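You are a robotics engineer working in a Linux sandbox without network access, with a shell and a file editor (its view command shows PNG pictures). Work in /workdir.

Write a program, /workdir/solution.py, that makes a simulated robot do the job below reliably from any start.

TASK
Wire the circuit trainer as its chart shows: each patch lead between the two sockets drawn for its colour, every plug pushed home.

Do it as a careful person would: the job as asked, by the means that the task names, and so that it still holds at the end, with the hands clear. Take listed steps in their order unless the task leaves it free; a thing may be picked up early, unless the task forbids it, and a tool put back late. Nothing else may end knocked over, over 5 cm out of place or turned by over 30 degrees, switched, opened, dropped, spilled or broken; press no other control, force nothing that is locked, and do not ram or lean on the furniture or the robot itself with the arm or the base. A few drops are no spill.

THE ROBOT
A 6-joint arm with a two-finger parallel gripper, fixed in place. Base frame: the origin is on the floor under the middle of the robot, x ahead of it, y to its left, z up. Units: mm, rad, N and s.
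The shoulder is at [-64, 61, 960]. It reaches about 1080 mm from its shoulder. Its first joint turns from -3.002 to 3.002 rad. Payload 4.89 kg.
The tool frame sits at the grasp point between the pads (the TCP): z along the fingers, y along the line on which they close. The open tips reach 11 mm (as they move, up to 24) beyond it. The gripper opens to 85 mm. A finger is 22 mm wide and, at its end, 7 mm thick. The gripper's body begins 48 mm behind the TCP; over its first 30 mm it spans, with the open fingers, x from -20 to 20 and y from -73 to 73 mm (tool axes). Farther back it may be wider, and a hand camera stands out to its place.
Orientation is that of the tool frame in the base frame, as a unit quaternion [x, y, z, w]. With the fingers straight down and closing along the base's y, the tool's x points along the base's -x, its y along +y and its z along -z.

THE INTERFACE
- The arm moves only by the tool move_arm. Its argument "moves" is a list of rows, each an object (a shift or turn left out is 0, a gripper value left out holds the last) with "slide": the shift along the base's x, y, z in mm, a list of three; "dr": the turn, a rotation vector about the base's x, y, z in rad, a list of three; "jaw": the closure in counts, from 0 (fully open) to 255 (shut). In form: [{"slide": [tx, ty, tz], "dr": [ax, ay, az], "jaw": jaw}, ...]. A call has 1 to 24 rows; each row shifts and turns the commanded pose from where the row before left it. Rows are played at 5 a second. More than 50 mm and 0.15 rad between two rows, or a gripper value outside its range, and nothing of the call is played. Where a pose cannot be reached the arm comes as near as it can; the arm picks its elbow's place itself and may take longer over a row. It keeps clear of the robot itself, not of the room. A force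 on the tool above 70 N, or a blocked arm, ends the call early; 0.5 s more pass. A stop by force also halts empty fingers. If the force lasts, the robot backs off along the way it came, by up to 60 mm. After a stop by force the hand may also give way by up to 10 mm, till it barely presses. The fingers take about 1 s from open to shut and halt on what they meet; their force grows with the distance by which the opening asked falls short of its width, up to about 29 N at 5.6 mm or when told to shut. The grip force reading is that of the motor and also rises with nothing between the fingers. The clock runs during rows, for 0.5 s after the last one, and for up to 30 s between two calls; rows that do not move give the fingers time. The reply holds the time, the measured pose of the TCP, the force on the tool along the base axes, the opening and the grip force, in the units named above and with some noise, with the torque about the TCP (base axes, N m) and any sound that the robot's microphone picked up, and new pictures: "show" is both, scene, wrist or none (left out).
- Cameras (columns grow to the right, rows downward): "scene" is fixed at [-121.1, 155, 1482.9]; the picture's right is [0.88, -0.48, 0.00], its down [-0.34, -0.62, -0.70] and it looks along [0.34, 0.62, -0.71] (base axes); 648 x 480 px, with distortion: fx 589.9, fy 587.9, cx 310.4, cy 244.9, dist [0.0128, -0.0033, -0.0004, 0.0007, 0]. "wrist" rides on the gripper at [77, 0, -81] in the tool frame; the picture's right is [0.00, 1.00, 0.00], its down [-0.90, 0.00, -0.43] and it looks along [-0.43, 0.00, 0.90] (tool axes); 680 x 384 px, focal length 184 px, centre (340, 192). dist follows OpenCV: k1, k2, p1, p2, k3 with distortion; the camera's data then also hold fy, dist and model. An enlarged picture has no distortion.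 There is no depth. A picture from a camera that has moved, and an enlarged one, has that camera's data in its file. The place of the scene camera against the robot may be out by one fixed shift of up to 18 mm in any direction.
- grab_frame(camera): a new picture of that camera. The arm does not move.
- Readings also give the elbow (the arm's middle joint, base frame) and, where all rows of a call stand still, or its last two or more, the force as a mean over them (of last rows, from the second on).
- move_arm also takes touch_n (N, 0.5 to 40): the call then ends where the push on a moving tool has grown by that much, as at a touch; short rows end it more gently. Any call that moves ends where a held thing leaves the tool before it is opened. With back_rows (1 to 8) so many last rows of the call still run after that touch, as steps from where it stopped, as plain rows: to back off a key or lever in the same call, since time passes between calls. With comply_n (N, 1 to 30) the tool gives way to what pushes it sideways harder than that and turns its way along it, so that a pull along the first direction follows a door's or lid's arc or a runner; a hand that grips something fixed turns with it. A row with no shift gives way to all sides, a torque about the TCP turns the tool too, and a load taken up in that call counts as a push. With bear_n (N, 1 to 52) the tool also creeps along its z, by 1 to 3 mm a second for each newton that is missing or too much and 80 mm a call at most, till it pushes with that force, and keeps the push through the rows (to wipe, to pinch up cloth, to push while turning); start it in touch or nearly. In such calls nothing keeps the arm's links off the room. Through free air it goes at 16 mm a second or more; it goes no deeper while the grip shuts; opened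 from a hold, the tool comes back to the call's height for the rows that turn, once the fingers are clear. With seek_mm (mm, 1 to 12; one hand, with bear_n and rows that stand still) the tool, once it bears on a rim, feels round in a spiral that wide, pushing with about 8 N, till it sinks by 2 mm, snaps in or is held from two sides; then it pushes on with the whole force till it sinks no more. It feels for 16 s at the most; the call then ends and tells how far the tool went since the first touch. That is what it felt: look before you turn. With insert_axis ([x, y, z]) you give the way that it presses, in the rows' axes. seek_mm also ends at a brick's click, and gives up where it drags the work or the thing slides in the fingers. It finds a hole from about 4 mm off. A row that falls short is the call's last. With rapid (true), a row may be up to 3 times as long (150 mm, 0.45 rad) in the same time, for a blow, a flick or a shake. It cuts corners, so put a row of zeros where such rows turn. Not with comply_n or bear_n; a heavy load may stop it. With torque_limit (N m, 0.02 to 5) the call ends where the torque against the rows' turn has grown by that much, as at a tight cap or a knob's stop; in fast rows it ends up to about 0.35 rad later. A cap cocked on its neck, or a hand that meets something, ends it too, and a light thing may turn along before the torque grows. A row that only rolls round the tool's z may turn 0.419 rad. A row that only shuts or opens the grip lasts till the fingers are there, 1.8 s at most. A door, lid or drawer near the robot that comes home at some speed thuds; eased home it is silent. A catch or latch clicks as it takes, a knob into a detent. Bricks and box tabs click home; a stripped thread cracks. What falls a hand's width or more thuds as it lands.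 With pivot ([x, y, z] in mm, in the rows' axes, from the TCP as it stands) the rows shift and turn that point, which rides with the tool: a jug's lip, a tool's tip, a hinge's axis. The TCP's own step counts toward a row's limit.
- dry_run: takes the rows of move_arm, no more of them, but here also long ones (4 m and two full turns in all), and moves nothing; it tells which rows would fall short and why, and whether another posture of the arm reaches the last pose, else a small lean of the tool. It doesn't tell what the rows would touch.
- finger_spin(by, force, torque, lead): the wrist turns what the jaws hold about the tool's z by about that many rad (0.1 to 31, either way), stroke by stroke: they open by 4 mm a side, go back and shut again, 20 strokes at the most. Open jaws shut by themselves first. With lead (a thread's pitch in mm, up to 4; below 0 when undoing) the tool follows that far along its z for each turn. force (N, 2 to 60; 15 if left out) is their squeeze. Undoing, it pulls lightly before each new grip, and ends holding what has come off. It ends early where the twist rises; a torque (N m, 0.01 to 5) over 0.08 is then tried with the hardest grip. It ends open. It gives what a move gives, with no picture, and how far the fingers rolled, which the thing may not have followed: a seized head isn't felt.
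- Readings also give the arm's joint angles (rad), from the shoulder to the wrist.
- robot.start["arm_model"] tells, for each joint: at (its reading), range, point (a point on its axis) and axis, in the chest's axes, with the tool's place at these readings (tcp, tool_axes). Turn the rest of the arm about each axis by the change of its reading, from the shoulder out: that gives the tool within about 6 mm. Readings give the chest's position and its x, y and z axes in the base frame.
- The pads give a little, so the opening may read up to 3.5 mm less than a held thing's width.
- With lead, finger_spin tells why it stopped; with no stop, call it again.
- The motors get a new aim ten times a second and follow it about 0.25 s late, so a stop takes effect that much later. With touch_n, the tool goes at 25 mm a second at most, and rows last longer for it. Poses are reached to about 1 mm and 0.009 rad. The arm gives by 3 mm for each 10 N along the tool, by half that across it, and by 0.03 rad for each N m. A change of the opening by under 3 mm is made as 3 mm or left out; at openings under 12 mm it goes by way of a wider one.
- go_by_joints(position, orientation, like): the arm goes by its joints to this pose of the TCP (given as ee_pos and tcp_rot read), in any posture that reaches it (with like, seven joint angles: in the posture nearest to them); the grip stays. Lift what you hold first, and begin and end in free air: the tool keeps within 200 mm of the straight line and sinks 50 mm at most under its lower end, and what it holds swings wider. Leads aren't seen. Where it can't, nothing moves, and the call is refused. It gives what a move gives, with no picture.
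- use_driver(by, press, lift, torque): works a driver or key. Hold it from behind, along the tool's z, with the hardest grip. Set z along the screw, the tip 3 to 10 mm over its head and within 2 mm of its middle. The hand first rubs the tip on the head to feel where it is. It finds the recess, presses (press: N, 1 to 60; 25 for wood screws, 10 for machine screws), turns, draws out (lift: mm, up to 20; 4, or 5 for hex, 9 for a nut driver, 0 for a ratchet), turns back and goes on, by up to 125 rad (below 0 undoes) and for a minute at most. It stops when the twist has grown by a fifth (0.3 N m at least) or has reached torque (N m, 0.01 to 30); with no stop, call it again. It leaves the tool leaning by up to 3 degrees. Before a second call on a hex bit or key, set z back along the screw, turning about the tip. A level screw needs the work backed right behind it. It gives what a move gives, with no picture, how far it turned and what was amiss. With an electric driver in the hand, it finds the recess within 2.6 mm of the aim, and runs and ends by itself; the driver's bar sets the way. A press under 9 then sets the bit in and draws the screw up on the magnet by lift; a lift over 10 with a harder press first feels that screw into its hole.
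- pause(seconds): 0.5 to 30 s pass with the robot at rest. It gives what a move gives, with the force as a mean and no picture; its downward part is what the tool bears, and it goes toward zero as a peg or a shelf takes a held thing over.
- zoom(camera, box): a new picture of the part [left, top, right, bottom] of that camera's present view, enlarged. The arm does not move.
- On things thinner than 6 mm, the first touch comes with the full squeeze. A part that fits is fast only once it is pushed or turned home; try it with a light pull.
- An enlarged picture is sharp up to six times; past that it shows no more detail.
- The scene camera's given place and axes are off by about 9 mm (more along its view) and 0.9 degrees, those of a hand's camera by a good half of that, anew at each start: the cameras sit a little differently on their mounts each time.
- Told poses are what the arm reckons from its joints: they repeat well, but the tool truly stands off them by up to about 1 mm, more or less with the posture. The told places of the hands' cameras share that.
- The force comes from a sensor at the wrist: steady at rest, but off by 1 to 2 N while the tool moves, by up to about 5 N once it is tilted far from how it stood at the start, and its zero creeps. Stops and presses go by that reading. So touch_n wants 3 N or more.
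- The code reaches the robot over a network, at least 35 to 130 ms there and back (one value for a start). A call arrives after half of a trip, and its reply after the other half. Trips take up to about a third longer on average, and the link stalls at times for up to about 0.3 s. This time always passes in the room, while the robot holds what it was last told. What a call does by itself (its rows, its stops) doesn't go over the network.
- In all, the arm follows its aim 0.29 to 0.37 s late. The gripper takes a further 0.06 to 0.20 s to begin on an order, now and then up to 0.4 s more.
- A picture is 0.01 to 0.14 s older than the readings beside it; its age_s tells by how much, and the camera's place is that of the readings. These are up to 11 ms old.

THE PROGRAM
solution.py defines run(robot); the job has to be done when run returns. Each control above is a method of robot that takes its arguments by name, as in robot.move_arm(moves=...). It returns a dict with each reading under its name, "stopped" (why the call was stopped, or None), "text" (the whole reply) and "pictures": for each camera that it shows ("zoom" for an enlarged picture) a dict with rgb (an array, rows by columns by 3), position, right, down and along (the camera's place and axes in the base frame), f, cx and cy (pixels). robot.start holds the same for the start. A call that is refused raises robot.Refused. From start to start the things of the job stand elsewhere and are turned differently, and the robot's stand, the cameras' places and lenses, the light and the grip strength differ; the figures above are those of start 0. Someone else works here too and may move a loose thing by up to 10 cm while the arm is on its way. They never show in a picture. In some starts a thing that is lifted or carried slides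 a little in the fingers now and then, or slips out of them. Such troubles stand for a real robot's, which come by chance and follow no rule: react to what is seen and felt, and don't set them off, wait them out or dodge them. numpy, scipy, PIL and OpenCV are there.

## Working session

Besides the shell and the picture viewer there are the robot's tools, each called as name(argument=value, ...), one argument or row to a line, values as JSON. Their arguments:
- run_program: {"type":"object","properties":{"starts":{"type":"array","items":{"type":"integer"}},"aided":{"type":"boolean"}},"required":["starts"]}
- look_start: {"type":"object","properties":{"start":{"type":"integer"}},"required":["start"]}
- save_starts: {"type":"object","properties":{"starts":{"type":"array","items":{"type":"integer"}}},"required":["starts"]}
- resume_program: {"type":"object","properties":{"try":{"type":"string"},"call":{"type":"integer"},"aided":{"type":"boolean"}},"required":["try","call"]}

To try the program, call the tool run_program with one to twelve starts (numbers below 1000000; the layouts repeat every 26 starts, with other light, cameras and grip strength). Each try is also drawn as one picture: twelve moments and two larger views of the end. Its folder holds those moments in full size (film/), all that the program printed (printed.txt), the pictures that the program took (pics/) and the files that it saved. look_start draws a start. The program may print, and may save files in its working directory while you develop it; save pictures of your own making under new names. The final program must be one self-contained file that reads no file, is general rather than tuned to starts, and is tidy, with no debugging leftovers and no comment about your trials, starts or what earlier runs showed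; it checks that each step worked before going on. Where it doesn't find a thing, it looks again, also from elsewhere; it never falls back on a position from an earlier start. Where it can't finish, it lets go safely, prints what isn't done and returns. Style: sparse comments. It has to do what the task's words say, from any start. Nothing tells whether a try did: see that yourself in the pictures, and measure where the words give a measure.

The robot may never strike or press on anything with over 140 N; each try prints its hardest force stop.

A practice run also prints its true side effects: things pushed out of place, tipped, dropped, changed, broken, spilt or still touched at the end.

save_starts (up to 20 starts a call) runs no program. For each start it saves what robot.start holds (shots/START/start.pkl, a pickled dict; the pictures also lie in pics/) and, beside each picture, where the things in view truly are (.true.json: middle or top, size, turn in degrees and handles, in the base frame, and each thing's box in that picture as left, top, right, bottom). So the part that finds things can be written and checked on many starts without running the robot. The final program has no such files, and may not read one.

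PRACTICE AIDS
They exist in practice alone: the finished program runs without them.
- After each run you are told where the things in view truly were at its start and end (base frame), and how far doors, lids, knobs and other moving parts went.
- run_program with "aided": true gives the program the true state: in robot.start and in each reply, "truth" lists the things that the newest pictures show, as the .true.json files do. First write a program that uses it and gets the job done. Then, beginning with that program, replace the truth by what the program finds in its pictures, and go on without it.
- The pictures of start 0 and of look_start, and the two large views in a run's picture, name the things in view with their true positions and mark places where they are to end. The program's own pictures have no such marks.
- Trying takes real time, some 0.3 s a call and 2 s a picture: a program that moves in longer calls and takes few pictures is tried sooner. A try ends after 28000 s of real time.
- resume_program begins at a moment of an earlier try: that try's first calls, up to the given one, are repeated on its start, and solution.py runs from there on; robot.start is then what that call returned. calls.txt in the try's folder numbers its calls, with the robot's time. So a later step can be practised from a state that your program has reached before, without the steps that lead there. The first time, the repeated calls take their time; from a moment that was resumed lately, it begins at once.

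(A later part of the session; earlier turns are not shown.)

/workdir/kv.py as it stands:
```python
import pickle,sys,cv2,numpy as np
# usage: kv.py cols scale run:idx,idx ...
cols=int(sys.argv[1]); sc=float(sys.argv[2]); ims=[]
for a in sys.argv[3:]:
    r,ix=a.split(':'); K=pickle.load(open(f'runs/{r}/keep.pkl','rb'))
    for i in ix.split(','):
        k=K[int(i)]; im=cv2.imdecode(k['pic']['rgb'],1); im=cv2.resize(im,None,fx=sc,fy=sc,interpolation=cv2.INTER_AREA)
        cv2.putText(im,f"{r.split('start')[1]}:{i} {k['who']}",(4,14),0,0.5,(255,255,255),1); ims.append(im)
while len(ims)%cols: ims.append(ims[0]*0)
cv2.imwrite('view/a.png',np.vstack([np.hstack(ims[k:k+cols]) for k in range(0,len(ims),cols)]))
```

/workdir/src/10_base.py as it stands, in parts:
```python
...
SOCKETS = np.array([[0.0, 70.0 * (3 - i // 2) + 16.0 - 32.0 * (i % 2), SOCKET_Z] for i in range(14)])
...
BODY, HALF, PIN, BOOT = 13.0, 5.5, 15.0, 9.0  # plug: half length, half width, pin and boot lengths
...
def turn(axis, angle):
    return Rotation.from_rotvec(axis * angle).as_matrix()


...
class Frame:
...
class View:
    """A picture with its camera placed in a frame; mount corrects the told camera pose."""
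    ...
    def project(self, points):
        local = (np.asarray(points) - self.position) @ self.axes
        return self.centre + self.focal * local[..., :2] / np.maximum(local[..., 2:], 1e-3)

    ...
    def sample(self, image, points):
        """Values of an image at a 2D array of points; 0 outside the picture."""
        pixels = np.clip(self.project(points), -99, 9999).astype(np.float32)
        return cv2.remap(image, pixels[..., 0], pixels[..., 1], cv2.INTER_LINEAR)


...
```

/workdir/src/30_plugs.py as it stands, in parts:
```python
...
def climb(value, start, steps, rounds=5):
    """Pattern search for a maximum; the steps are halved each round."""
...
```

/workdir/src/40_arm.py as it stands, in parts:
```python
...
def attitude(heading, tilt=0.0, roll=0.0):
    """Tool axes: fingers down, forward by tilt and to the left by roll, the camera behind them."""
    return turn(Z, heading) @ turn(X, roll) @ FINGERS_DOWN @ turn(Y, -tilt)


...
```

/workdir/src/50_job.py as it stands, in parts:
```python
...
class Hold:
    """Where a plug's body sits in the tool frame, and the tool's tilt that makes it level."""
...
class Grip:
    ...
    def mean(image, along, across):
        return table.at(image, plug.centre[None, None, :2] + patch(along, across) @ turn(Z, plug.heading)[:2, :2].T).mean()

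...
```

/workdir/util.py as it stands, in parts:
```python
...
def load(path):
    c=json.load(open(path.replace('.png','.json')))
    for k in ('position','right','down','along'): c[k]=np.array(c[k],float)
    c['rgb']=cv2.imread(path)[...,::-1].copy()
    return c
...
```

```bash
cd /workdir && grep -A19 "^65.6" runs/010_start0/log.txt | cut -c1-200 | grep -v trace; grep -A16 "^63.9\|^509.8" runs/010_start13/log.txt | cut -c1-200| grep -v trace; grep -A16 "^144.8" runs/010_start21/log.txt | cut -c1-200| grep -v trace
```

```text
65.6 purple -> 7 Plug(colour='purple', centre=([-84. , -38. , 5.5]), heading=-0.87, score=0.97) Grip(tilt=0, roll=0, skew=0, back=0.0, rise=0.0, opening=24.0, cost=0.15)
   [pic 18 pick]
 hover Plug(colour='purple', centre=([-85.25, -36.62, 5.5 ]), heading=-0.84, score=0.95) 1.9 Grip(tilt=0, roll=0, skew=0, back=0.0, rise=0.0, opening=24.0, cost=0.19) (0.01, 1.41e-06)
 gripped 11.2 28.7 [-0.01 0.37 0.24] [-0.29 0.34 -0.04]
   [pic 19 see_held]
   [pic 20 see_held]
   [pic 21 see_held]
 before [-17.93 -0.24 -0.81] [-0.27 0.07 -0.39]
   [pic 22 see_held]
 entered [-10.65 -0.31 0.19] [-4.68 -1.48 0.29]
 pushed [-3.15 -0.6 -0.21] [-26.52 2.17 0.83] None
   [pic 23 see_held]
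   [pic 24 plug_in]
 seated 5.25 0.93 !
   [pic 25 survey]
   [pic 26 survey]
108.9 black -> 3 Plug(colour='black', centre=([-88. , 196. , 5.5]), heading=-0.43, score=0.83) Grip(tilt=0, roll=0, skew=0, back=0.0, rise=0.0, opening=24.0, cost=0.25)
   [pic 27 pick]
 hover Plug(colour='black', centre=([-89.25, 196.38, 5.5 ]), heading=-0.47, score=0.84) 1.3 Grip(tilt=0, roll=0, skew=0, back=0.0, rise=0.0, opening=24.0, cost=0.18) (0.01, 0.00)
63.9 yellow -> 9 Plug(colour='yellow', centre=([-72. , -12. , 5.5]), heading=0.78, score=0.99) Grip(tilt=0, roll=0, skew=0, back=0.0, rise=0.0, opening=24.0, cost=0.16)
   [pic 18 pick]
 hover Plug(colour='yellow', centre=([-74. , -11.75, 5.5 ]), heading=0.77, score=0.95) 2.0 Grip(tilt=0, roll=0, skew=0, back=0.0, rise=0.0, opening=24.0, cost=0.19) (0.01, 0.00)
 gripped 11.2 33.9 [-0.04 0.31 0.8 ] [-0.35 0.28 -0.37]
   [pic 19 see_held]
   [pic 20 see_held]
   [pic 21 see_held]
 before [-18.27 -0.57 0.3 ] [-0.32 -0.16 -0.11]
   [pic 22 see_held]
 entered [-9.58 -0.65 0.7 ] [-4.21 -1.53 1.31]
 pushed [-4.06 -1.08 0.1 ] [-30.02 3.3 3.4 ] None
   [pic 23 see_held]
   [pic 24 plug_in]
 seated 6.75 0.95 !
   [pic 25 survey]
   [pic 26 survey]
--
509.8 red -> 4 Plug(colour='red', centre=([-124. , -90. , 5.5]), heading=-1.65, score=0.99) Grip(tilt=0, roll=0, skew=0, back=0.0, rise=3.2, opening=20, cost=3.47)
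   [pic 111 pick]
 hover Plug(colour='red', centre=([-126.88, -91.12, 5.5 ]), heading=-1.63, score=0.96) 3.1 Grip(tilt=0, roll=0, skew=0, back=0.0, rise=3.2, opening=20, cost=4.04) (0.44, 7.95e-07)
 gripped 11.2 33.4 [ 1.03 -0.96 2.32] [-0.65 -0.57 0.03]
   [pic 112 see_held]
   [pic 113 see_held]
   [pic 114 see_held]
 before [-17.92 0.1 -0.01] [-0.36 -0.15 0.18]
   [pic 115 see_held]
 entered [-9.22 -0.54 -0.51] [-4.24 -0.91 -1.98]
 pushed [-3.99 -0.83 -0.81] [-34.05 1.12 2.87] None
   [pic 116 see_held]
   [pic 117 plug_in]
 seated 6.0 0.98 !
   [pic 118 survey]
   [pic 119 survey]
144.8 yellow -> 9 Plug(colour='yellow', centre=([-84. , 26. , 5.5]), heading=0.61, score=0.93) Grip(tilt=0, roll=0, skew=0, back=0.0, rise=0.0, opening=24.0, cost=0.25)
   [pic 36 pick]
 hover Plug(colour='yellow', centre=([-87.5 , 25.88, 5.5 ]), heading=0.60, score=0.91) 3.5 Grip(tilt=0, roll=0, skew=0, back=0.0, rise=0.0, opening=24.0, cost=0.29) (0.02, 0.00)
 gripped 10.8 40.6 [ 0.66 -0.16 0.74] [-0.09 -0.82 -0.47]
   [pic 37 see_held]
   [pic 38 see_held]
   [pic 39 see_held]
 before [-17.36 -0.47 -0. ] [0.49 0. 0. ]
   [pic 40 see_held]
 entered [-9.56 -0.37 1.7 ] [-6.49 -1.3 4.5 ]
 pushed [-6.46 -0.77 1.3 ] [-40.23 5.37 7.99] None
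   [pic 41 see_held]
   [pic 42 plug_in]
 seated 13.75 -0.34 !
   [pic 43 survey]
   [pic 44 survey]
```

```bash
cd /workdir && python3 kv.py 4 0.6 010_start0:19,22,23,24 010_start13:19,22,23,24 010_start13:112,115,116,117 010_start21:37,40,41,42
```

```text
(no output)
```

View /workdir/view/a.png

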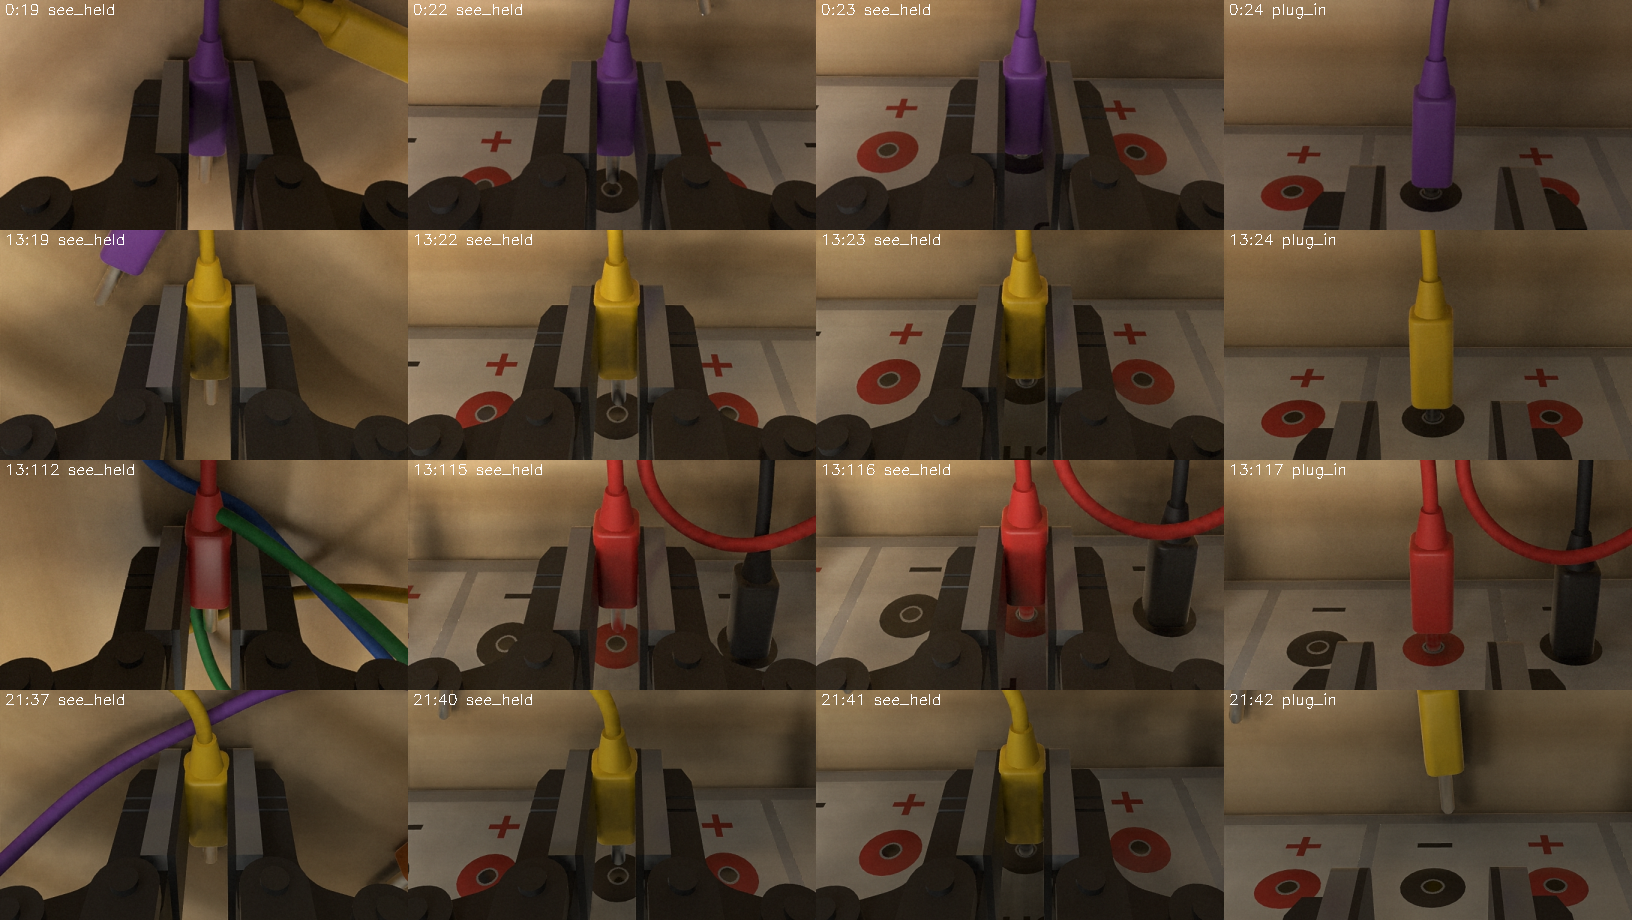

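```bash
cd /workdir && cat > lib.py <<'EOF'
import pickle,glob,json,re,time,sys
exec(''.join(open(f).read() for f in sorted(glob.glob('/workdir/src/[1-8]*.py'))))
np.set_printoptions(precision=2,suppress=True,linewidth=200)
def log(*a): pass
def keep(r): return pickle.load(open(f'/workdir/runs/{r}/keep.pkl','rb'))
def view_of(k):
    p=dict(k['pic']); p['rgb']=cv2.imdecode(p['rgb'],1)[...,::-1].copy()
    return View(p,Frame(*k['frame']),k['mount'])
def show(ims,cols):
    ims=list(ims)
    while len(ims)%cols: ims.append(ims[0]*0)
    cv2.imwrite('/workdir/view/a.png',np.vstack([np.hstack(ims[k:k+cols]) for k in range(0,len(ims),cols)])[...,::-1])
EOF
cat > t1.py <<'EOF'
from lib import *
L=[]
for r,ix in (('010_start13',(11,20,29)),('010_start0',(11,20,29)),('010_start21',(29,38))):
    K=keep(r)
    for i in ix:
        k=K[i]; v=view_of(k); h=Hold(**k['hold'])
        c=k['position']+k['axes']@h.offset; A=k['axes']@attitude(0,h.tilt).T
        u=int(v.project(c)[0]); im=(255*(v.rgb[0:340,u-50:u+50]/255)**0.6).astype(np.uint8); im=cv2.resize(im,None,fx=2,fy=2,interpolation=cv2.INTER_CUBIC)
        for q in ([28,0,0],[13,5.5,5.5],[13,-5.5,5.5],[-13,5.5,5.5],[-13,-5.5,5.5],[-13,5.5,-5.5],[-13,-5.5,-5.5],[-22,0,2.5]):
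            w=(v.project(c+A@q)-[u-50,0])*2+0.5; cv2.circle(im,tuple(np.round(w).astype(int)),1,(0,255,255),-1)
        L.append(im); print(k['who'],v.focal)
show(L,8)
EOF
python3 t1.py | tail -1
```

```text
see_held [777.8 777.8]
```

View /workdir/view/a.png

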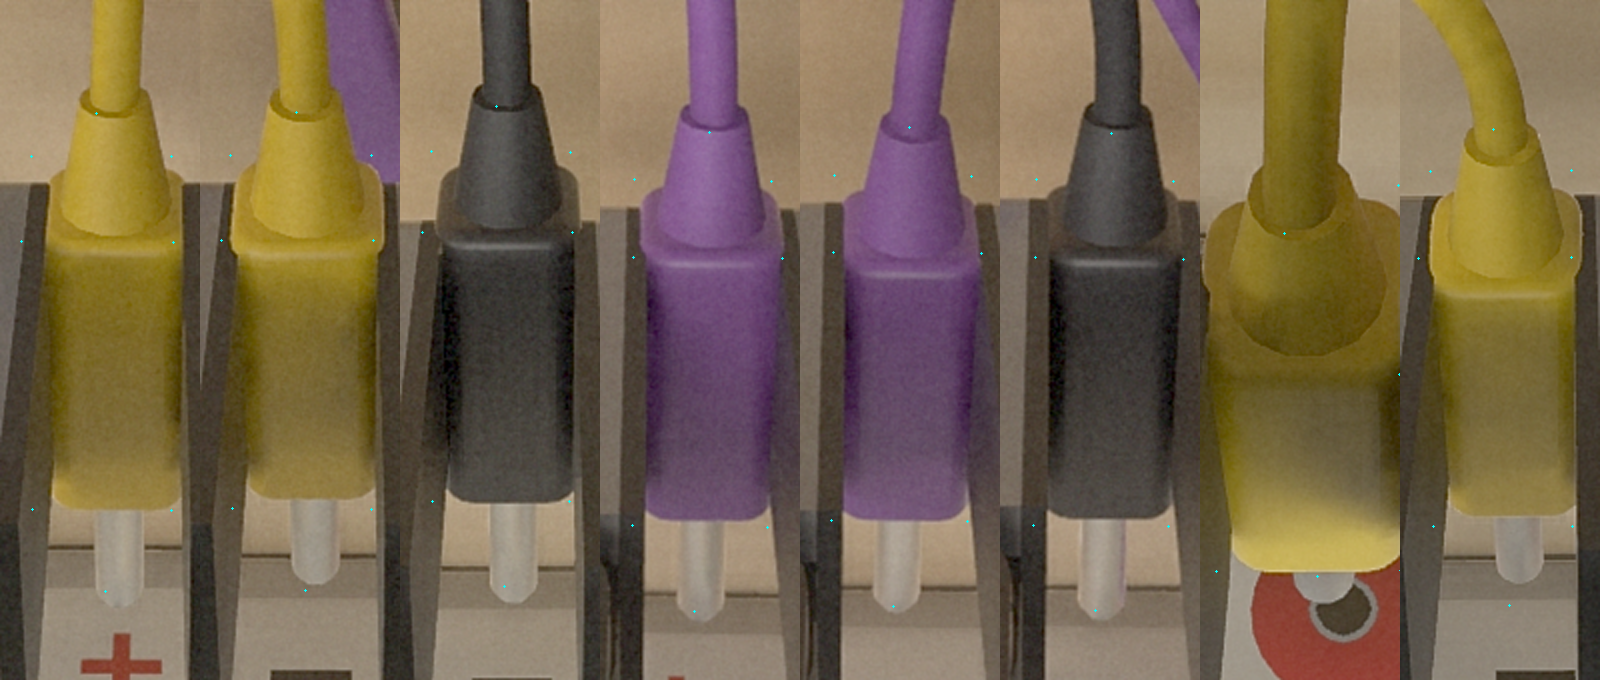

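```bash
cd /workdir && cat > t2.py <<'EOF'
from lib import *
D=dict(r=1.5,tip=26.0,end=22.0,rend=2.7,rbase=4.25)
def plug_edges(slant,D=D):
    """Groups of edge points on a plug seen from behind at slant from above, each with its picture normal."""
    down=np.array([np.cos(slant),0,np.sin(slant)]); r=D['r']
    G=[]
    G.append([(np.array([BODY-r,y,HALF-r])+r*down,(0,1)) for y in np.linspace(-3.5,3.5,8)])
    G.append([(D['tip']*X+2*(np.cos(a)*down+np.sin(a)*Y),(np.sin(a),np.cos(a))) for a in np.linspace(-1.2,1.2,8)])
    G.append([(np.array([-D['end'],D['rend']*np.sin(a),D['rend']*np.cos(a)]),(0.6*np.sin(a),np.cos(a))) for a in np.linspace(-1,1,8)])
    G.append([(np.array([-BODY,D['rbase']*np.sin(a),D['rbase']*np.cos(a)]),(0.6*np.sin(a),np.cos(a))) for a in np.linspace(-1,1,8)])
    for s in (-1,1):
        G.append([(np.array([-D['end']+t*(D['end']-BODY),s*(D['rend']+t*(D['rbase']-D['rend'])),-0.3]),(s,-0.2)) for t in np.linspace(0,0.6,8)])
    G.append([(np.array([-D['end'],D['rend']*np.sin(a),-D['rend']*np.cos(a)]),(0.6*np.sin(a),-np.cos(a))) for a in (-1.4,-1.2,-1.0,-0.85,0.85,1.0,1.2,1.4)])
    G.append([(np.array([r-BODY,y,r-HALF])-(r-d)*down,(np.sign(y)*n,-1)) for y,d,n in ((-4.9,.45,.8),(-4.6,.25,.5),(-4.3,.1,.3),(-4,0,.1),(4,0,.1),(4.3,.1,.3),(4.6,.25,.5),(4.9,.45,.8))])
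    P=np.array([[p for p,_ in g] for g in G]); N=np.array([[n for _,n in g] for g in G],float)
    return P,N/np.linalg.norm(N,axis=2,keepdims=True)
class Fitter:
    def __init__(s,k):
        s.v=v=view_of(k); h=Hold(**k['hold'])
        s.c=k['position']+k['axes']@h.offset; s.A=k['axes']@attitude(0,h.tilt).T
        ray=(s.c-v.position)@s.A; s.ray=ray/np.linalg.norm(ray); s.slant=np.arctan2(ray[0],-ray[2])
        s.down=np.array([np.cos(s.slant),0,np.sin(s.slant)])
        im=np.log(v.rgb.astype(np.float32)+6)
        s.g={}
        for b in (1.0,2.5):
            m=cv2.GaussianBlur(im,(0,0),b)
            m=m@np.float32([[.58,.58,.58],[1.4,-1.4,0],[.8,.8,-1.6]]).T
            s.g[b]=[cv2.Sobel(m,-1,1,0,ksize=1)*b,cv2.Sobel(m,-1,0,1,ksize=1)*b]
    def groups(s,poses,pitch,b,D=D):
        # poses (n,3): down, lateral, depth ; pitch nose-down positive
        P,N=plug_edges(s.slant+pitch,D)
        Q=(P@turn(Y,pitch).T).reshape(-1,3)[None]+(poses@np.array([s.down,Y,s.ray]))[:,None]
        W=s.c+Q@s.A.T
        gx,gy=[s.v.sample(g,W).reshape(len(poses),*N.shape[:2],3) for g in s.g[b]]
        e=np.linalg.norm((gx*N[...,:1]+gy*N[...,1:]).mean(2),axis=2)
        return np.sqrt(e)
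    def fit(s,D=D,w=np.array([1.5,1.5,1,0.5,0.5,0.5,1,1])):
        poses=np.array([[a,b,0] for a in np.arange(-8,8.1,0.33) for b in np.arange(-2,2.1,0.5)])
        best=(-1,)
        for pitch in np.arange(-0.5,0.5,0.025):
            sc=s.groups(poses,pitch,2.5,D)@w
            if sc.max()>best[0]: best=(sc.max(),np.append(poses[sc.argmax()],pitch))
        steps=np.array([[.3,0,0,0],[0,.3,0,0],[0,0,1.5,0],[0,0,0,.02],[0,0,-1.5,.02],[0.15,0,-1.5,.02]])
        p=best[1]
        for b in (2.5,1.0):
            p=climb(lambda p:(s.groups(p[None,:3],p[3],b,D)@w)[0]-0.002*p[2]**2,p,steps,3)
        return p,s.groups(p[None,:3],p[3],1.0,D)[0]
    def draw(s,p):
        P,N=plug_edges(s.slant+p[3]); W=s.c+(P.reshape(-1,3)@turn(Y,p[3]).T+p[:3]@np.array([s.down,Y,s.ray]))@s.A.T
        u=int(s.v.project(s.c)[0]); im=(255*(s.v.rgb[0:340,u-50:u+50]/255)**0.6).astype(np.uint8); im=cv2.resize(im,None,fx=2,fy=2,interpolation=cv2.INTER_CUBIC)
        for q in s.v.project(W): cv2.circle(im,tuple(np.round((q-[u-50,0])*2+0.5).astype(int)),1,(0,255,255),-1)
        return im
if __name__=='__main__':
    L=[]
    for r in ('010_start0','010_start13','010_start21'):
        K=keep(r); print(r)
        for i,k in enumerate(K):
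            if k['who']=='see_held' and K[i-1]['who']=='pick' and K[i+3]['who']=='see_held':
                out=[]
                for j in range(4):
                    F=Fitter(K[i+j]); p,g=F.fit(); out.append(f'{p[0]:5.1f}{p[1]:5.1f}{p[2]:5.1f}{np.degrees(p[3]):5.1f} ({g.mean():.2f})')
                    if j==1 and (r,i+j) in [('010_start13',11),('010_start13',20),('010_start13',29),('010_start0',11),('010_start0',20),('010_start0',29),('010_start21',29),('010_start21',38)]: L.append(F.draw(p))
                print(f"{i:3d} {k['colour']:6s} {K[i+2]['socket']:2d} t{k['hold']['tilt']:.2f}",' | '.join(out))
    show(L,8)
EOF
time python3 t2.py
```

```text
010_start0
 10 purple  2 t0.00   0.5  0.5  0.8 -0.9 (0.65) |   0.1  0.5  1.1 -1.1 (0.75) |  -0.2  0.4  0.8 -0.9 (0.68) |   0.4  0.6  0.4 -1.1 (0.70)
 19 purple  7 t0.00   0.4 -0.1 -0.8  2.6 (0.65) |   0.7  0.4  0.8  1.7 (0.73) |   0.6  0.6  0.4  2.0 (0.67) |   0.8  0.6  0.8  1.4 (0.68)
 28 black   3 t0.00   0.3  0.2  1.5 -2.0 (0.70) |  -0.0  0.6  0.8 -1.4 (0.89) |   0.4  0.4  0.8 -1.1 (0.81) |   0.3  0.5  0.4 -0.6 (0.76)
 37 black   1 t0.00   0.4  0.4  1.9 -1.7 (0.75) |   0.5  0.4  1.5 -1.4 (0.90) |   0.5  0.4  1.5 -1.4 (0.80) |   0.0  0.7  2.6 -2.6 (0.79)
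 46 blue    6 t0.00   0.0  0.3  0.4 -1.1 (0.70) |   0.4  0.4  0.0 -0.9 (0.84) |   0.5  0.3  4.1 -5.4 (0.75) |   0.4  0.3  0.4 -1.1 (0.80)
 55 blue   11 t0.00   0.3 -0.1  0.4  0.0 (0.81) |   0.5  0.7  1.1 -0.3 (0.80) |   0.6  0.3  1.1  0.0 (0.80) |   0.4  0.5  1.5 -0.9 (0.81)
 64 yellow  9 t0.00   0.2  0.7  1.5 -1.4 (0.76) |   0.1  0.8  1.9 -1.7 (0.87) |   0.3  0.4  1.5 -1.4 (0.83) |  -0.2  0.7  0.8 -0.6 (0.81)
 73 red     4 t0.00   0.7  0.1  1.1 -1.1 (0.77) |  -0.2  0.2  1.9 -2.3 (0.85) |   0.1  0.3  4.5 -5.7 (0.77) |  -0.4  0.6  2.2 -2.6 (0.78)
 82 red     0 t0.15  -0.2  0.2  1.1 -1.4 (0.65) |  -0.4  0.4  1.1 -1.7 (0.90) |  -0.3  0.5  1.1 -1.4 (0.82) |  -0.1  0.6  0.8 -1.4 (0.78)
 97 orange  5 t0.00   2.4  0.4  3.0 -1.1 (0.79) |   2.7  0.3  2.6 -0.9 (0.74) |   2.5  0.6  3.4 -2.0 (0.80) |   2.7  0.4  3.0 -1.1 (0.77)
010_start13
 10 yellow 12 t0.00   0.5  0.7  0.4 -1.1 (0.83) |   0.5  1.2  1.1 -1.4 (0.91) |   0.1  0.8  1.5 -2.0 (0.88) |   0.4  0.8  1.1 -1.4 (0.89)
 19 yellow  9 t0.00   0.7  0.5  0.0  2.9 (0.74) |  -0.0  0.7 -0.8  2.9 (0.89) |   0.3  0.9  0.0  2.9 (0.82) |   0.1  0.8  0.0  2.6 (0.81)
 28 black   3 t0.00   0.4  0.8  0.8 -1.4 (0.75) |   0.6  0.7  0.8 -1.1 (0.92) |   0.5  0.8  1.1 -2.0 (0.88) |   0.4  1.1  0.0 -0.6 (0.84)
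 40 purple  2 t0.00   0.4  0.8  0.4 -1.1 (0.64) |   0.2  0.7  0.4 -1.1 (0.77) |   0.1  0.7 -0.4 -1.1 (0.71) |   0.3  0.8  0.0 -1.1 (0.71)
 49 purple  7 t0.00   0.2  0.4 -0.8  0.6 (0.70) |   0.4  0.8  0.8 -1.4 (0.76) |   0.7  0.9  0.8 -2.3 (0.72) |   0.7  0.6  0.4 -0.9 (0.71)
 58 blue    6 t0.00   0.2  0.8  0.8 -1.1 (0.79) |   0.5  1.0  0.8 -0.9 (0.83) |   0.9  0.7 -2.2 -2.0 (0.74) |   0.6  1.0  0.8 -0.9 (0.79)
 67 blue   11 t0.00   0.5 -0.2  0.0  0.0 (0.79) |   1.4  0.8  1.1 -0.6 (0.82) |   1.0  0.8  0.8 -1.1 (0.78) |   1.3  0.8  1.5 -0.9 (0.83)
 76 green  13 t0.00   0.3  0.7  1.1 -1.7 (0.73) |  -0.2  0.8  0.4 -0.9 (0.81) |  -0.5  0.7  0.4 -0.9 (0.79) |  -0.1  0.7  0.0 -0.3 (0.79)
 85 green  10 t0.00  -4.8 -0.3 -4.5 -0.3 (0.72) |  -5.6  0.3 -5.6 -1.4 (0.74) |  -5.3  0.6  3.0-10.3 (0.63) |  -5.7  0.5 -4.1 -2.3 (0.73)
 94 red     0 t0.00   0.6  0.7  1.1 -1.1 (0.72) |   0.6  1.1  0.8 -1.1 (0.91) |   0.6  1.0  1.5 -1.4 (0.87) |   0.5  0.7  1.5 -1.1 (0.86)
103 black   1 t0.00   0.6  0.7  0.0 -0.9 (0.75) |   0.3  0.9  0.0 -1.1 (0.90) |   0.3  0.9  2.2 -2.9 (0.85) |   0.3  0.7  0.8 -1.7 (0.77)
112 red     4 t0.00  -1.0 -0.1 -6.4  6.6 (0.84) |  -0.4  0.7 -3.8  6.0 (0.89) |  -0.4  0.7 -4.5  6.3 (0.81) |  -0.3  0.4 -2.2  4.0 (0.76)
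124 orange  5 t0.00   2.0  2.9  0.8 16.0 (0.63) |  -1.0  0.7  0.0 -1.7 (0.88) |  -0.6  0.8  1.5 -2.3 (0.86) |  -0.7  0.7  1.1 -2.9 (0.80)
010_start21
 10 purple  2 t0.00   0.6  0.7  0.0 -0.6 (0.68) |   0.7  0.1  0.0 -0.9 (0.75) |   0.9  0.4  0.8 -1.7 (0.75) |   0.6  0.3  0.0 -0.9 (0.73)
 19 purple  7 t0.00   0.4  0.1 -0.4 -0.6 (0.70) |   0.6  0.7  0.8 -1.1 (0.74) |   0.9  0.8  0.8 -1.4 (0.72) |   0.8  0.7  0.8 -1.1 (0.68)
 28 yellow 12 t0.45   0.6  0.3  0.4 -0.6 (0.64) |   0.4  0.7  1.9 -0.9 (0.79) |   0.5  0.8  2.6 -1.4 (0.78) |   0.5  0.8  1.1 -0.6 (0.79)
 37 yellow  9 t0.00   1.5  0.4 -1.5 10.9 (0.73) |   0.5  0.7 -0.8  8.0 (0.83) |   0.8  0.1  0.0  7.7 (0.74) |   0.7  0.4 -0.8  8.0 (0.80)
 46 yellow  9 t0.15   0.3  0.8  0.4 -0.6 (0.82) |   0.1  0.6  1.1 -0.9 (0.96) |   0.1  0.7  0.4 -0.9 (0.89) |  -0.1  0.7  0.8 -0.6 (0.86)
 55 black   1 t0.00   0.7  0.8  1.1 -1.4 (0.76) |   0.2  0.2  0.4 -0.9 (0.91) |  -0.1  0.6  1.1 -1.1 (0.85) |   0.1  0.6  0.8 -1.1 (0.81)
 64 black   3 t0.00  -0.0  0.5  0.8 -1.4 (0.77) |  -0.1  0.3  0.4 -1.4 (0.93) |   0.3  0.8  0.4 -1.1 (0.89) |  -0.1  0.6  0.4 -0.9 (0.85)
 76 blue    6 t0.60   0.6  0.1  2.6 -0.6 (0.58) |   0.3  0.9  1.5 -0.6 (0.73) |   0.7  0.7  2.6 -0.9 (0.76) |   0.6  0.6  2.2 -0.6 (0.74)
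 85 blue   11 t0.00  -1.4 -0.1 -3.8  6.3 (0.86) |  -1.4  0.4 -3.8  6.6 (0.83) |  -1.6  0.4 -4.5  6.9 (0.78) |  -1.0  0.3 -4.1  6.6 (0.81)
 94 blue   11 t0.30  -4.0 -0.1 -1.5 -3.2 (0.54) |   3.8  1.8 -4.5  1.4 (0.57) |   4.4  0.2  5.2 14.3 (0.63) |   3.8  0.6  5.6 13.8 (0.60)
104 blue   11 t0.30   3.2  0.5  3.8 15.2 (0.56) |   3.1  1.9  3.4-11.7 (0.61) |   3.8  0.2 -2.6 15.5 (0.59) |   3.5  0.6  5.2 14.9 (0.62)
113 blue   11 t0.45  -0.1 -1.1  1.5  9.5 (0.61) |   2.3 -1.7  1.1 14.9 (0.58) |   0.8  1.7 -1.5  8.3 (0.55) |   2.2 -1.9  0.8 15.2 (0.58)
122 blue   11 t0.30  -4.7  1.0  1.5 -2.3 (0.56) |   3.2  2.4  8.2-13.5 (0.59) |   4.0  0.4  2.6 14.6 (0.61) |   0.9  1.9 -0.8  0.6 (0.57)
132 blue   11 t0.15   2.6 -0.3  2.2 10.9 (0.62) |   4.2 -0.2  5.6 -7.4 (0.66) |   4.8 -0.1  1.9 -8.6 (0.66) |   4.2 -0.1  0.8  1.4 (0.69)
147 green  13 t0.00   0.3  0.4 -0.4 -0.6 (0.70) |  -0.1  0.6  0.8 -5.7 (0.88) |  -0.0  0.3  1.1 -6.3 (0.84) |  -0.3  0.4  1.1 -6.6 (0.81)
real	0m28.765s
user	0m28.609s
sys	0m0.236s
```

View /workdir/view/a.png

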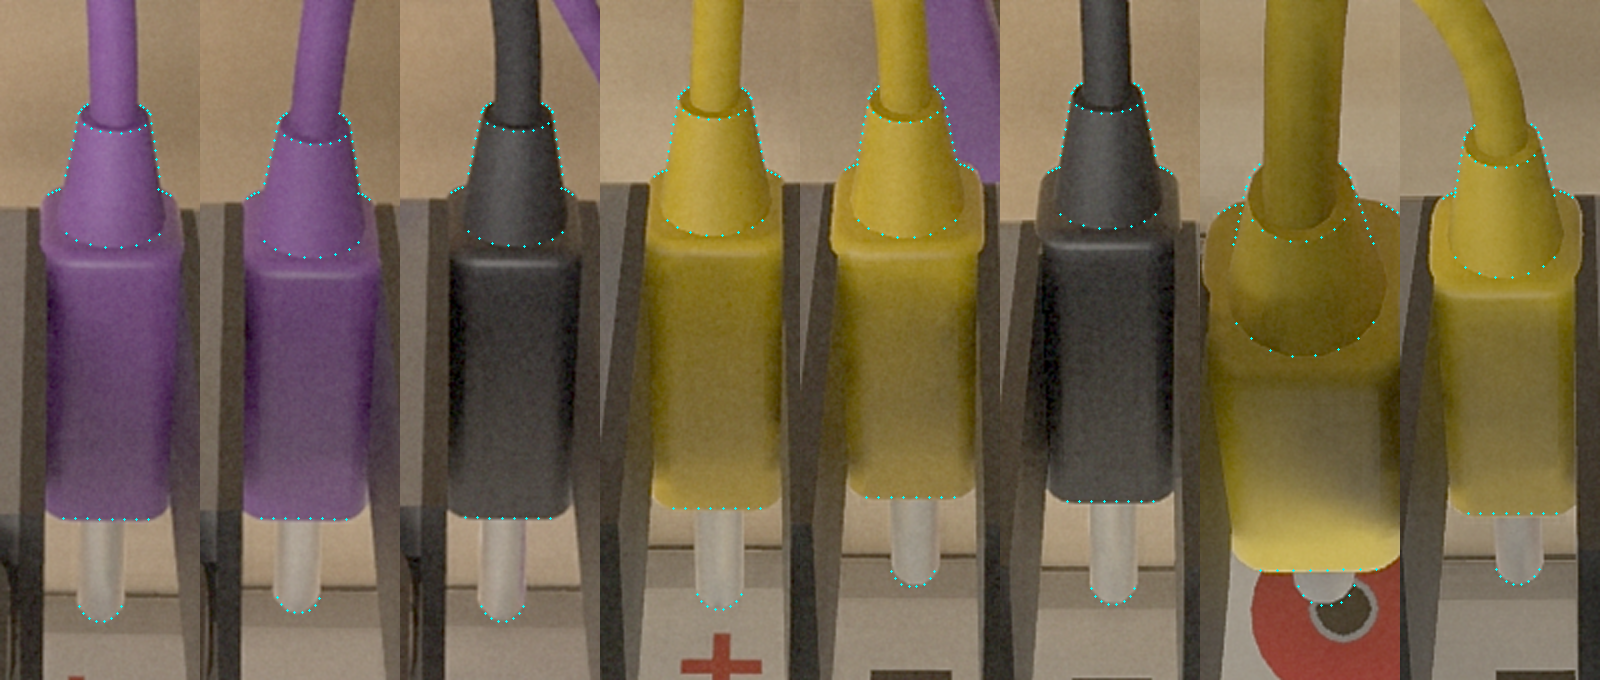

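```bash
cd /workdir && for n in 0 13 21; do grep -B3 -A1 "touched\|out of reach" runs/010_start$n/log.txt | grep -E "pic|gripped|touched|reach" | cut -c1-60 | paste -s -d' ' | sed 's/\[pic/\n[pic/g' | cut -c1-150; done
```

```text
   
[pic 90 pick]  TROUBLE out of reach    
[pic 91 survey]    
[pic 93 pick]  TROUBLE out of reach    
[pic 94 survey]    
[pic 105 pick]  touched at! [ 0.75 -0.14 6.66]  gripped 0.0 23.0 [ 0.08 -0.28 1.1 ] [ 0.75 -0.14 6.66]    
[pic 108 pick]  touched at! [-0.03 0.29 6.46]  gripped 0.0 23.4 [ 0.62 -0.13 0.35] [0.04 0.36 6.46]    
[pic 111 pick]  touched at! [-0.14 -0.02 6.56]  gripped 0.0 23.8 [-0.13 -0.18 0.9 ] [-0.14 -0.02 6.46]    
[pic 114 pick]  touched at! [-0.25 -0.31 7.06]  gripped 0.0 23.4 [-0.13 -0.33 0.15] [-0.25 -0.31 7.06]    
[pic 117 pick]  touched at! [-0.02 0.07 6.76]  gripped 0.0 23.2 [ 0.26 -0.19 0.36] [-0.02 -0.07 6.76]    
[pic 120 pick]  touched at! [-0.51 -0.12 6.76]  gripped 0.0 23.8 [ 0.37 -0.16 0.49] [-0.51 -0.12 6.76]
   
[pic 27 pick]  touched at! [ 0.45 -0.31 4.23]  gripped 10.8 34.2 [-0.04 0.01 0.83] [ 0.45 -0.31 4.23]    
[pic 36 pick]  touched at! [-0.44 -0.34 7.13]  gripped 0.0 27.7 [-0.25 0.11 0.83] [-0.44 -0.34 7.13]    
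[pic 120 pick]  touched at! [-0.37 -0.72 9.13]  gripped 0.0 27.0 [ 1.42 -1.41 3.12] [ 0.48 -0.58 9.03]    
[pic 123 pick]  touched at! [ 0.11 -0.37 1.43]  gripped 11.2 34.2 [-0.35 -0.33 1.64] [ 0.11 -0.37 1.83]
   
[pic 72 pick]  touched at! [-0.29 -0.37 6.63]  gripped 0.0 33.2 [0.43 0.46 0.59] [-0.19 -0.37 6.73]    
[pic 140 pick]  TROUBLE out of reach    
[pic 141 survey]    
[pic 143 pick]  touched at! [-5.73 -0.2 13.34]  gripped 0.0 32.4 [-1.09 -1.31 1.56] [-6.13 -0.6 12.84]
```

```bash
cd /workdir && python3 kv.py 4 0.6 010_start0:90,105,117,-1 010_start13:27,36,120,84,85,-1 010_start21:72,93,95,143,-2,-1
```

```text
(no output)
```

View /workdir/view/a.png

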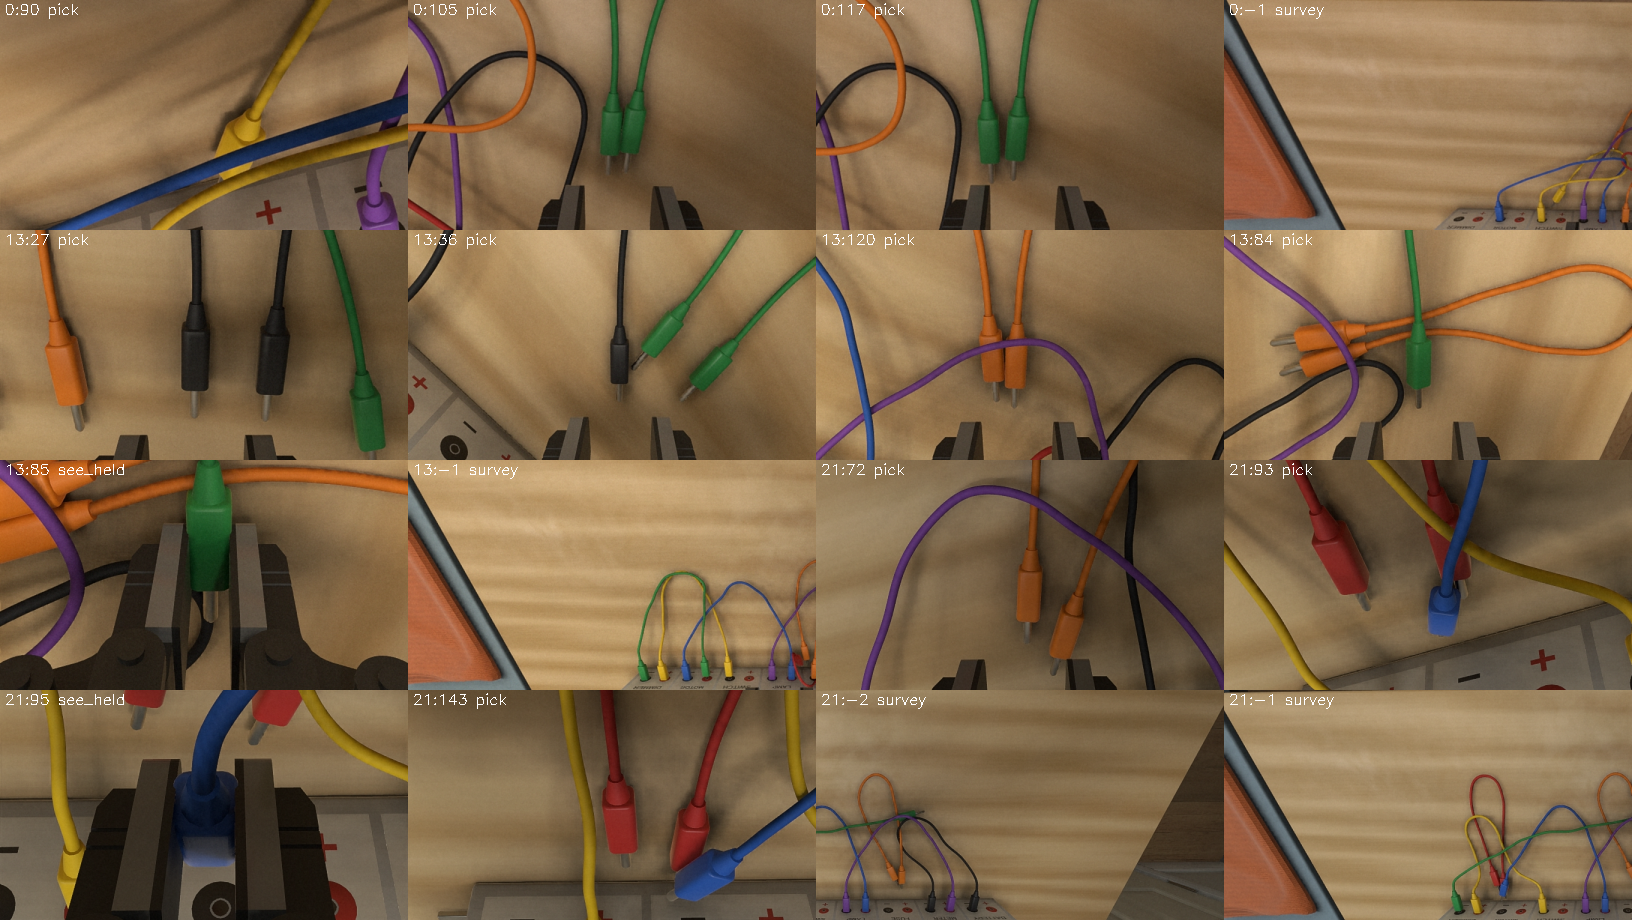

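```bash
cd /workdir && cat > t3.py <<'EOF'
from t2 import *
def ring(F,socket,R):
    a=np.linspace(0,2*np.pi,32,endpoint=False)
    circ=np.stack([0*a,np.cos(a),np.sin(a)],1)
    off=np.array([[0,y,z] for y in np.arange(-2,2.01,.1) for z in np.arange(-2,2.01,.1)])
    P=SOCKETS[socket]+off[:,None]+R*circ
    t=F.v.project(SOCKETS[socket]+R*circ+0.01*np.cross(X,circ))-F.v.project(SOCKETS[socket]+R*circ); n=t[:,::-1]*[1,-1]; n/=np.linalg.norm(n,axis=1,keepdims=True)
    gx,gy=[F.v.sample(g,P)[...,0] for g in F.g[1.0]]
    return off,(gx*n[:,0]+gy*n[:,1]).mean(1)
good=[]
for r in ('010_start0','010_start13','010_start21'):
    K=keep(r); print(r); out=[]
    for i,k in enumerate(K):
        if k['who']=='see_held' and K[i-3]['who']=='pick' and k.get('socket') is not None and k['hold']['tilt']<0.2:
            F=Fitter(k)
            if i<14: print([(round(R,1),round(float(np.abs(ring(F,k['socket'],R)[1]).max()),2)) for R in np.arange(1.8,3.6,.2).tolist()+[7.6,7.8,8.0,8.2]])
            o,a=ring(F,k['socket'],2.3); o,b=ring(F,k['socket'],3.0); s=np.abs(a-b)
            out.append(f"{k['socket']}:{o[s.argmax()][1:]}{s.max():.2f}")
            F=Fitter(K[i-1]); p,g=F.fit()
            if abs(p[3]+0.02)<0.012: good.append((F,p))
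    print(*out)
print(len(good))
keys=list(D)
def val(x):
    d=dict(zip(keys,x)); tot=0
    for F,p in good[::2]:
        q=climb(lambda q:F.groups(np.array([[q[0],p[1],q[1]]]),0.0,1.0,d).sum()-0.05*q[1]**2,[p[0],0],np.diag([.2,.5]),2)
        tot+=F.groups(np.array([[q[0],p[1],q[1]]]),0.0,1.0,d).sum()-0.05*q[1]**2
    return tot
x=climb(val,list(D.values()),np.eye(5)*0.2,2); print(dict(zip(keys,x)),val(x),val(list(D.values())))
EOF
time python3 t3.py
```

```text
010_start0
[(1.8, 0.42), (2.0, 0.48), (2.2, 0.67), (2.4, 0.86), (2.6, 0.59), (2.8, 0.13), (3.0, 0.49), (3.2, 0.63), (3.4, 0.45), (7.6, 0.34), (7.8, 0.36), (8.0, 0.39), (8.2, 0.38)]
2:[ 0.  -0.8]1.29 7:[ 0.1 -0.3]1.49 3:[ 0.  -0.6]1.58 1:[-0.1 -0.5]1.73 6:[-0.1 -0.7]1.35 11:[-0.1 -0.6]1.72 9:[-0.1 -0.4]1.62 4:[-0.2 -0.5]1.23 0:[ 0.  -0.6]1.41 5:[ 0.  -0.9]1.50
010_start13
[(1.8, 0.43), (2.0, 0.44), (2.2, 0.57), (2.4, 0.86), (2.6, 0.62), (2.8, 0.11), (3.0, 0.55), (3.2, 0.65), (3.4, 0.41), (7.6, 0.2), (7.8, 0.2), (8.0, 0.21), (8.2, 0.24)]
12:[-0.1 -0.7]1.28 9:[ 0.1 -0.2]1.47 3:[ 0.  -0.3]1.65 2:[ 0.  -0.5]1.21 7:[ 0.1 -0.2]1.47 6:[ 0.1 -0.3]1.18 11:[ 0.  -0.5]1.64 13:[ 0.1 -0.6]1.65 10:[ 0.1 -0.3]1.29 0:[ 0.2 -0.2]1.39 1:[ 0.1 -0.5]1.55 4:[ 0.  -0.5]1.21 5:[ 0.2 -0.2]1.52
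010_start21
[(1.8, 0.34), (2.0, 0.36), (2.2, 0.48), (2.4, 0.78), (2.6, 0.57), (2.8, 0.11), (3.0, 0.62), (3.2, 0.64), (3.4, 0.35), (7.6, 0.27), (7.8, 0.26), (8.0, 0.27), (8.2, 0.27)]
2:[ 0.  -0.1]1.28 7:[-0.1 -0.1]1.54 9:[0. 0.]1.49 9:[ 0.1 -0.2]1.41 1:[0.2 0. ]1.71 3:[ 0.  -0.2]1.65 11:[ 0.1 -0.3]1.74 11:[0.  0.2]1.51 13:[-0.2 -0.1]1.70
23
{'r': np.float64(1.6), 'tip': np.float64(26.0), 'end': np.float64(22.0), 'rend': np.float64(2.5), 'rbase': np.float64(4.1499999999999995)} 80.24283029784348 74.70797809082535
real	0m12.703s
user	0m12.335s
sys	0m0.465s
```

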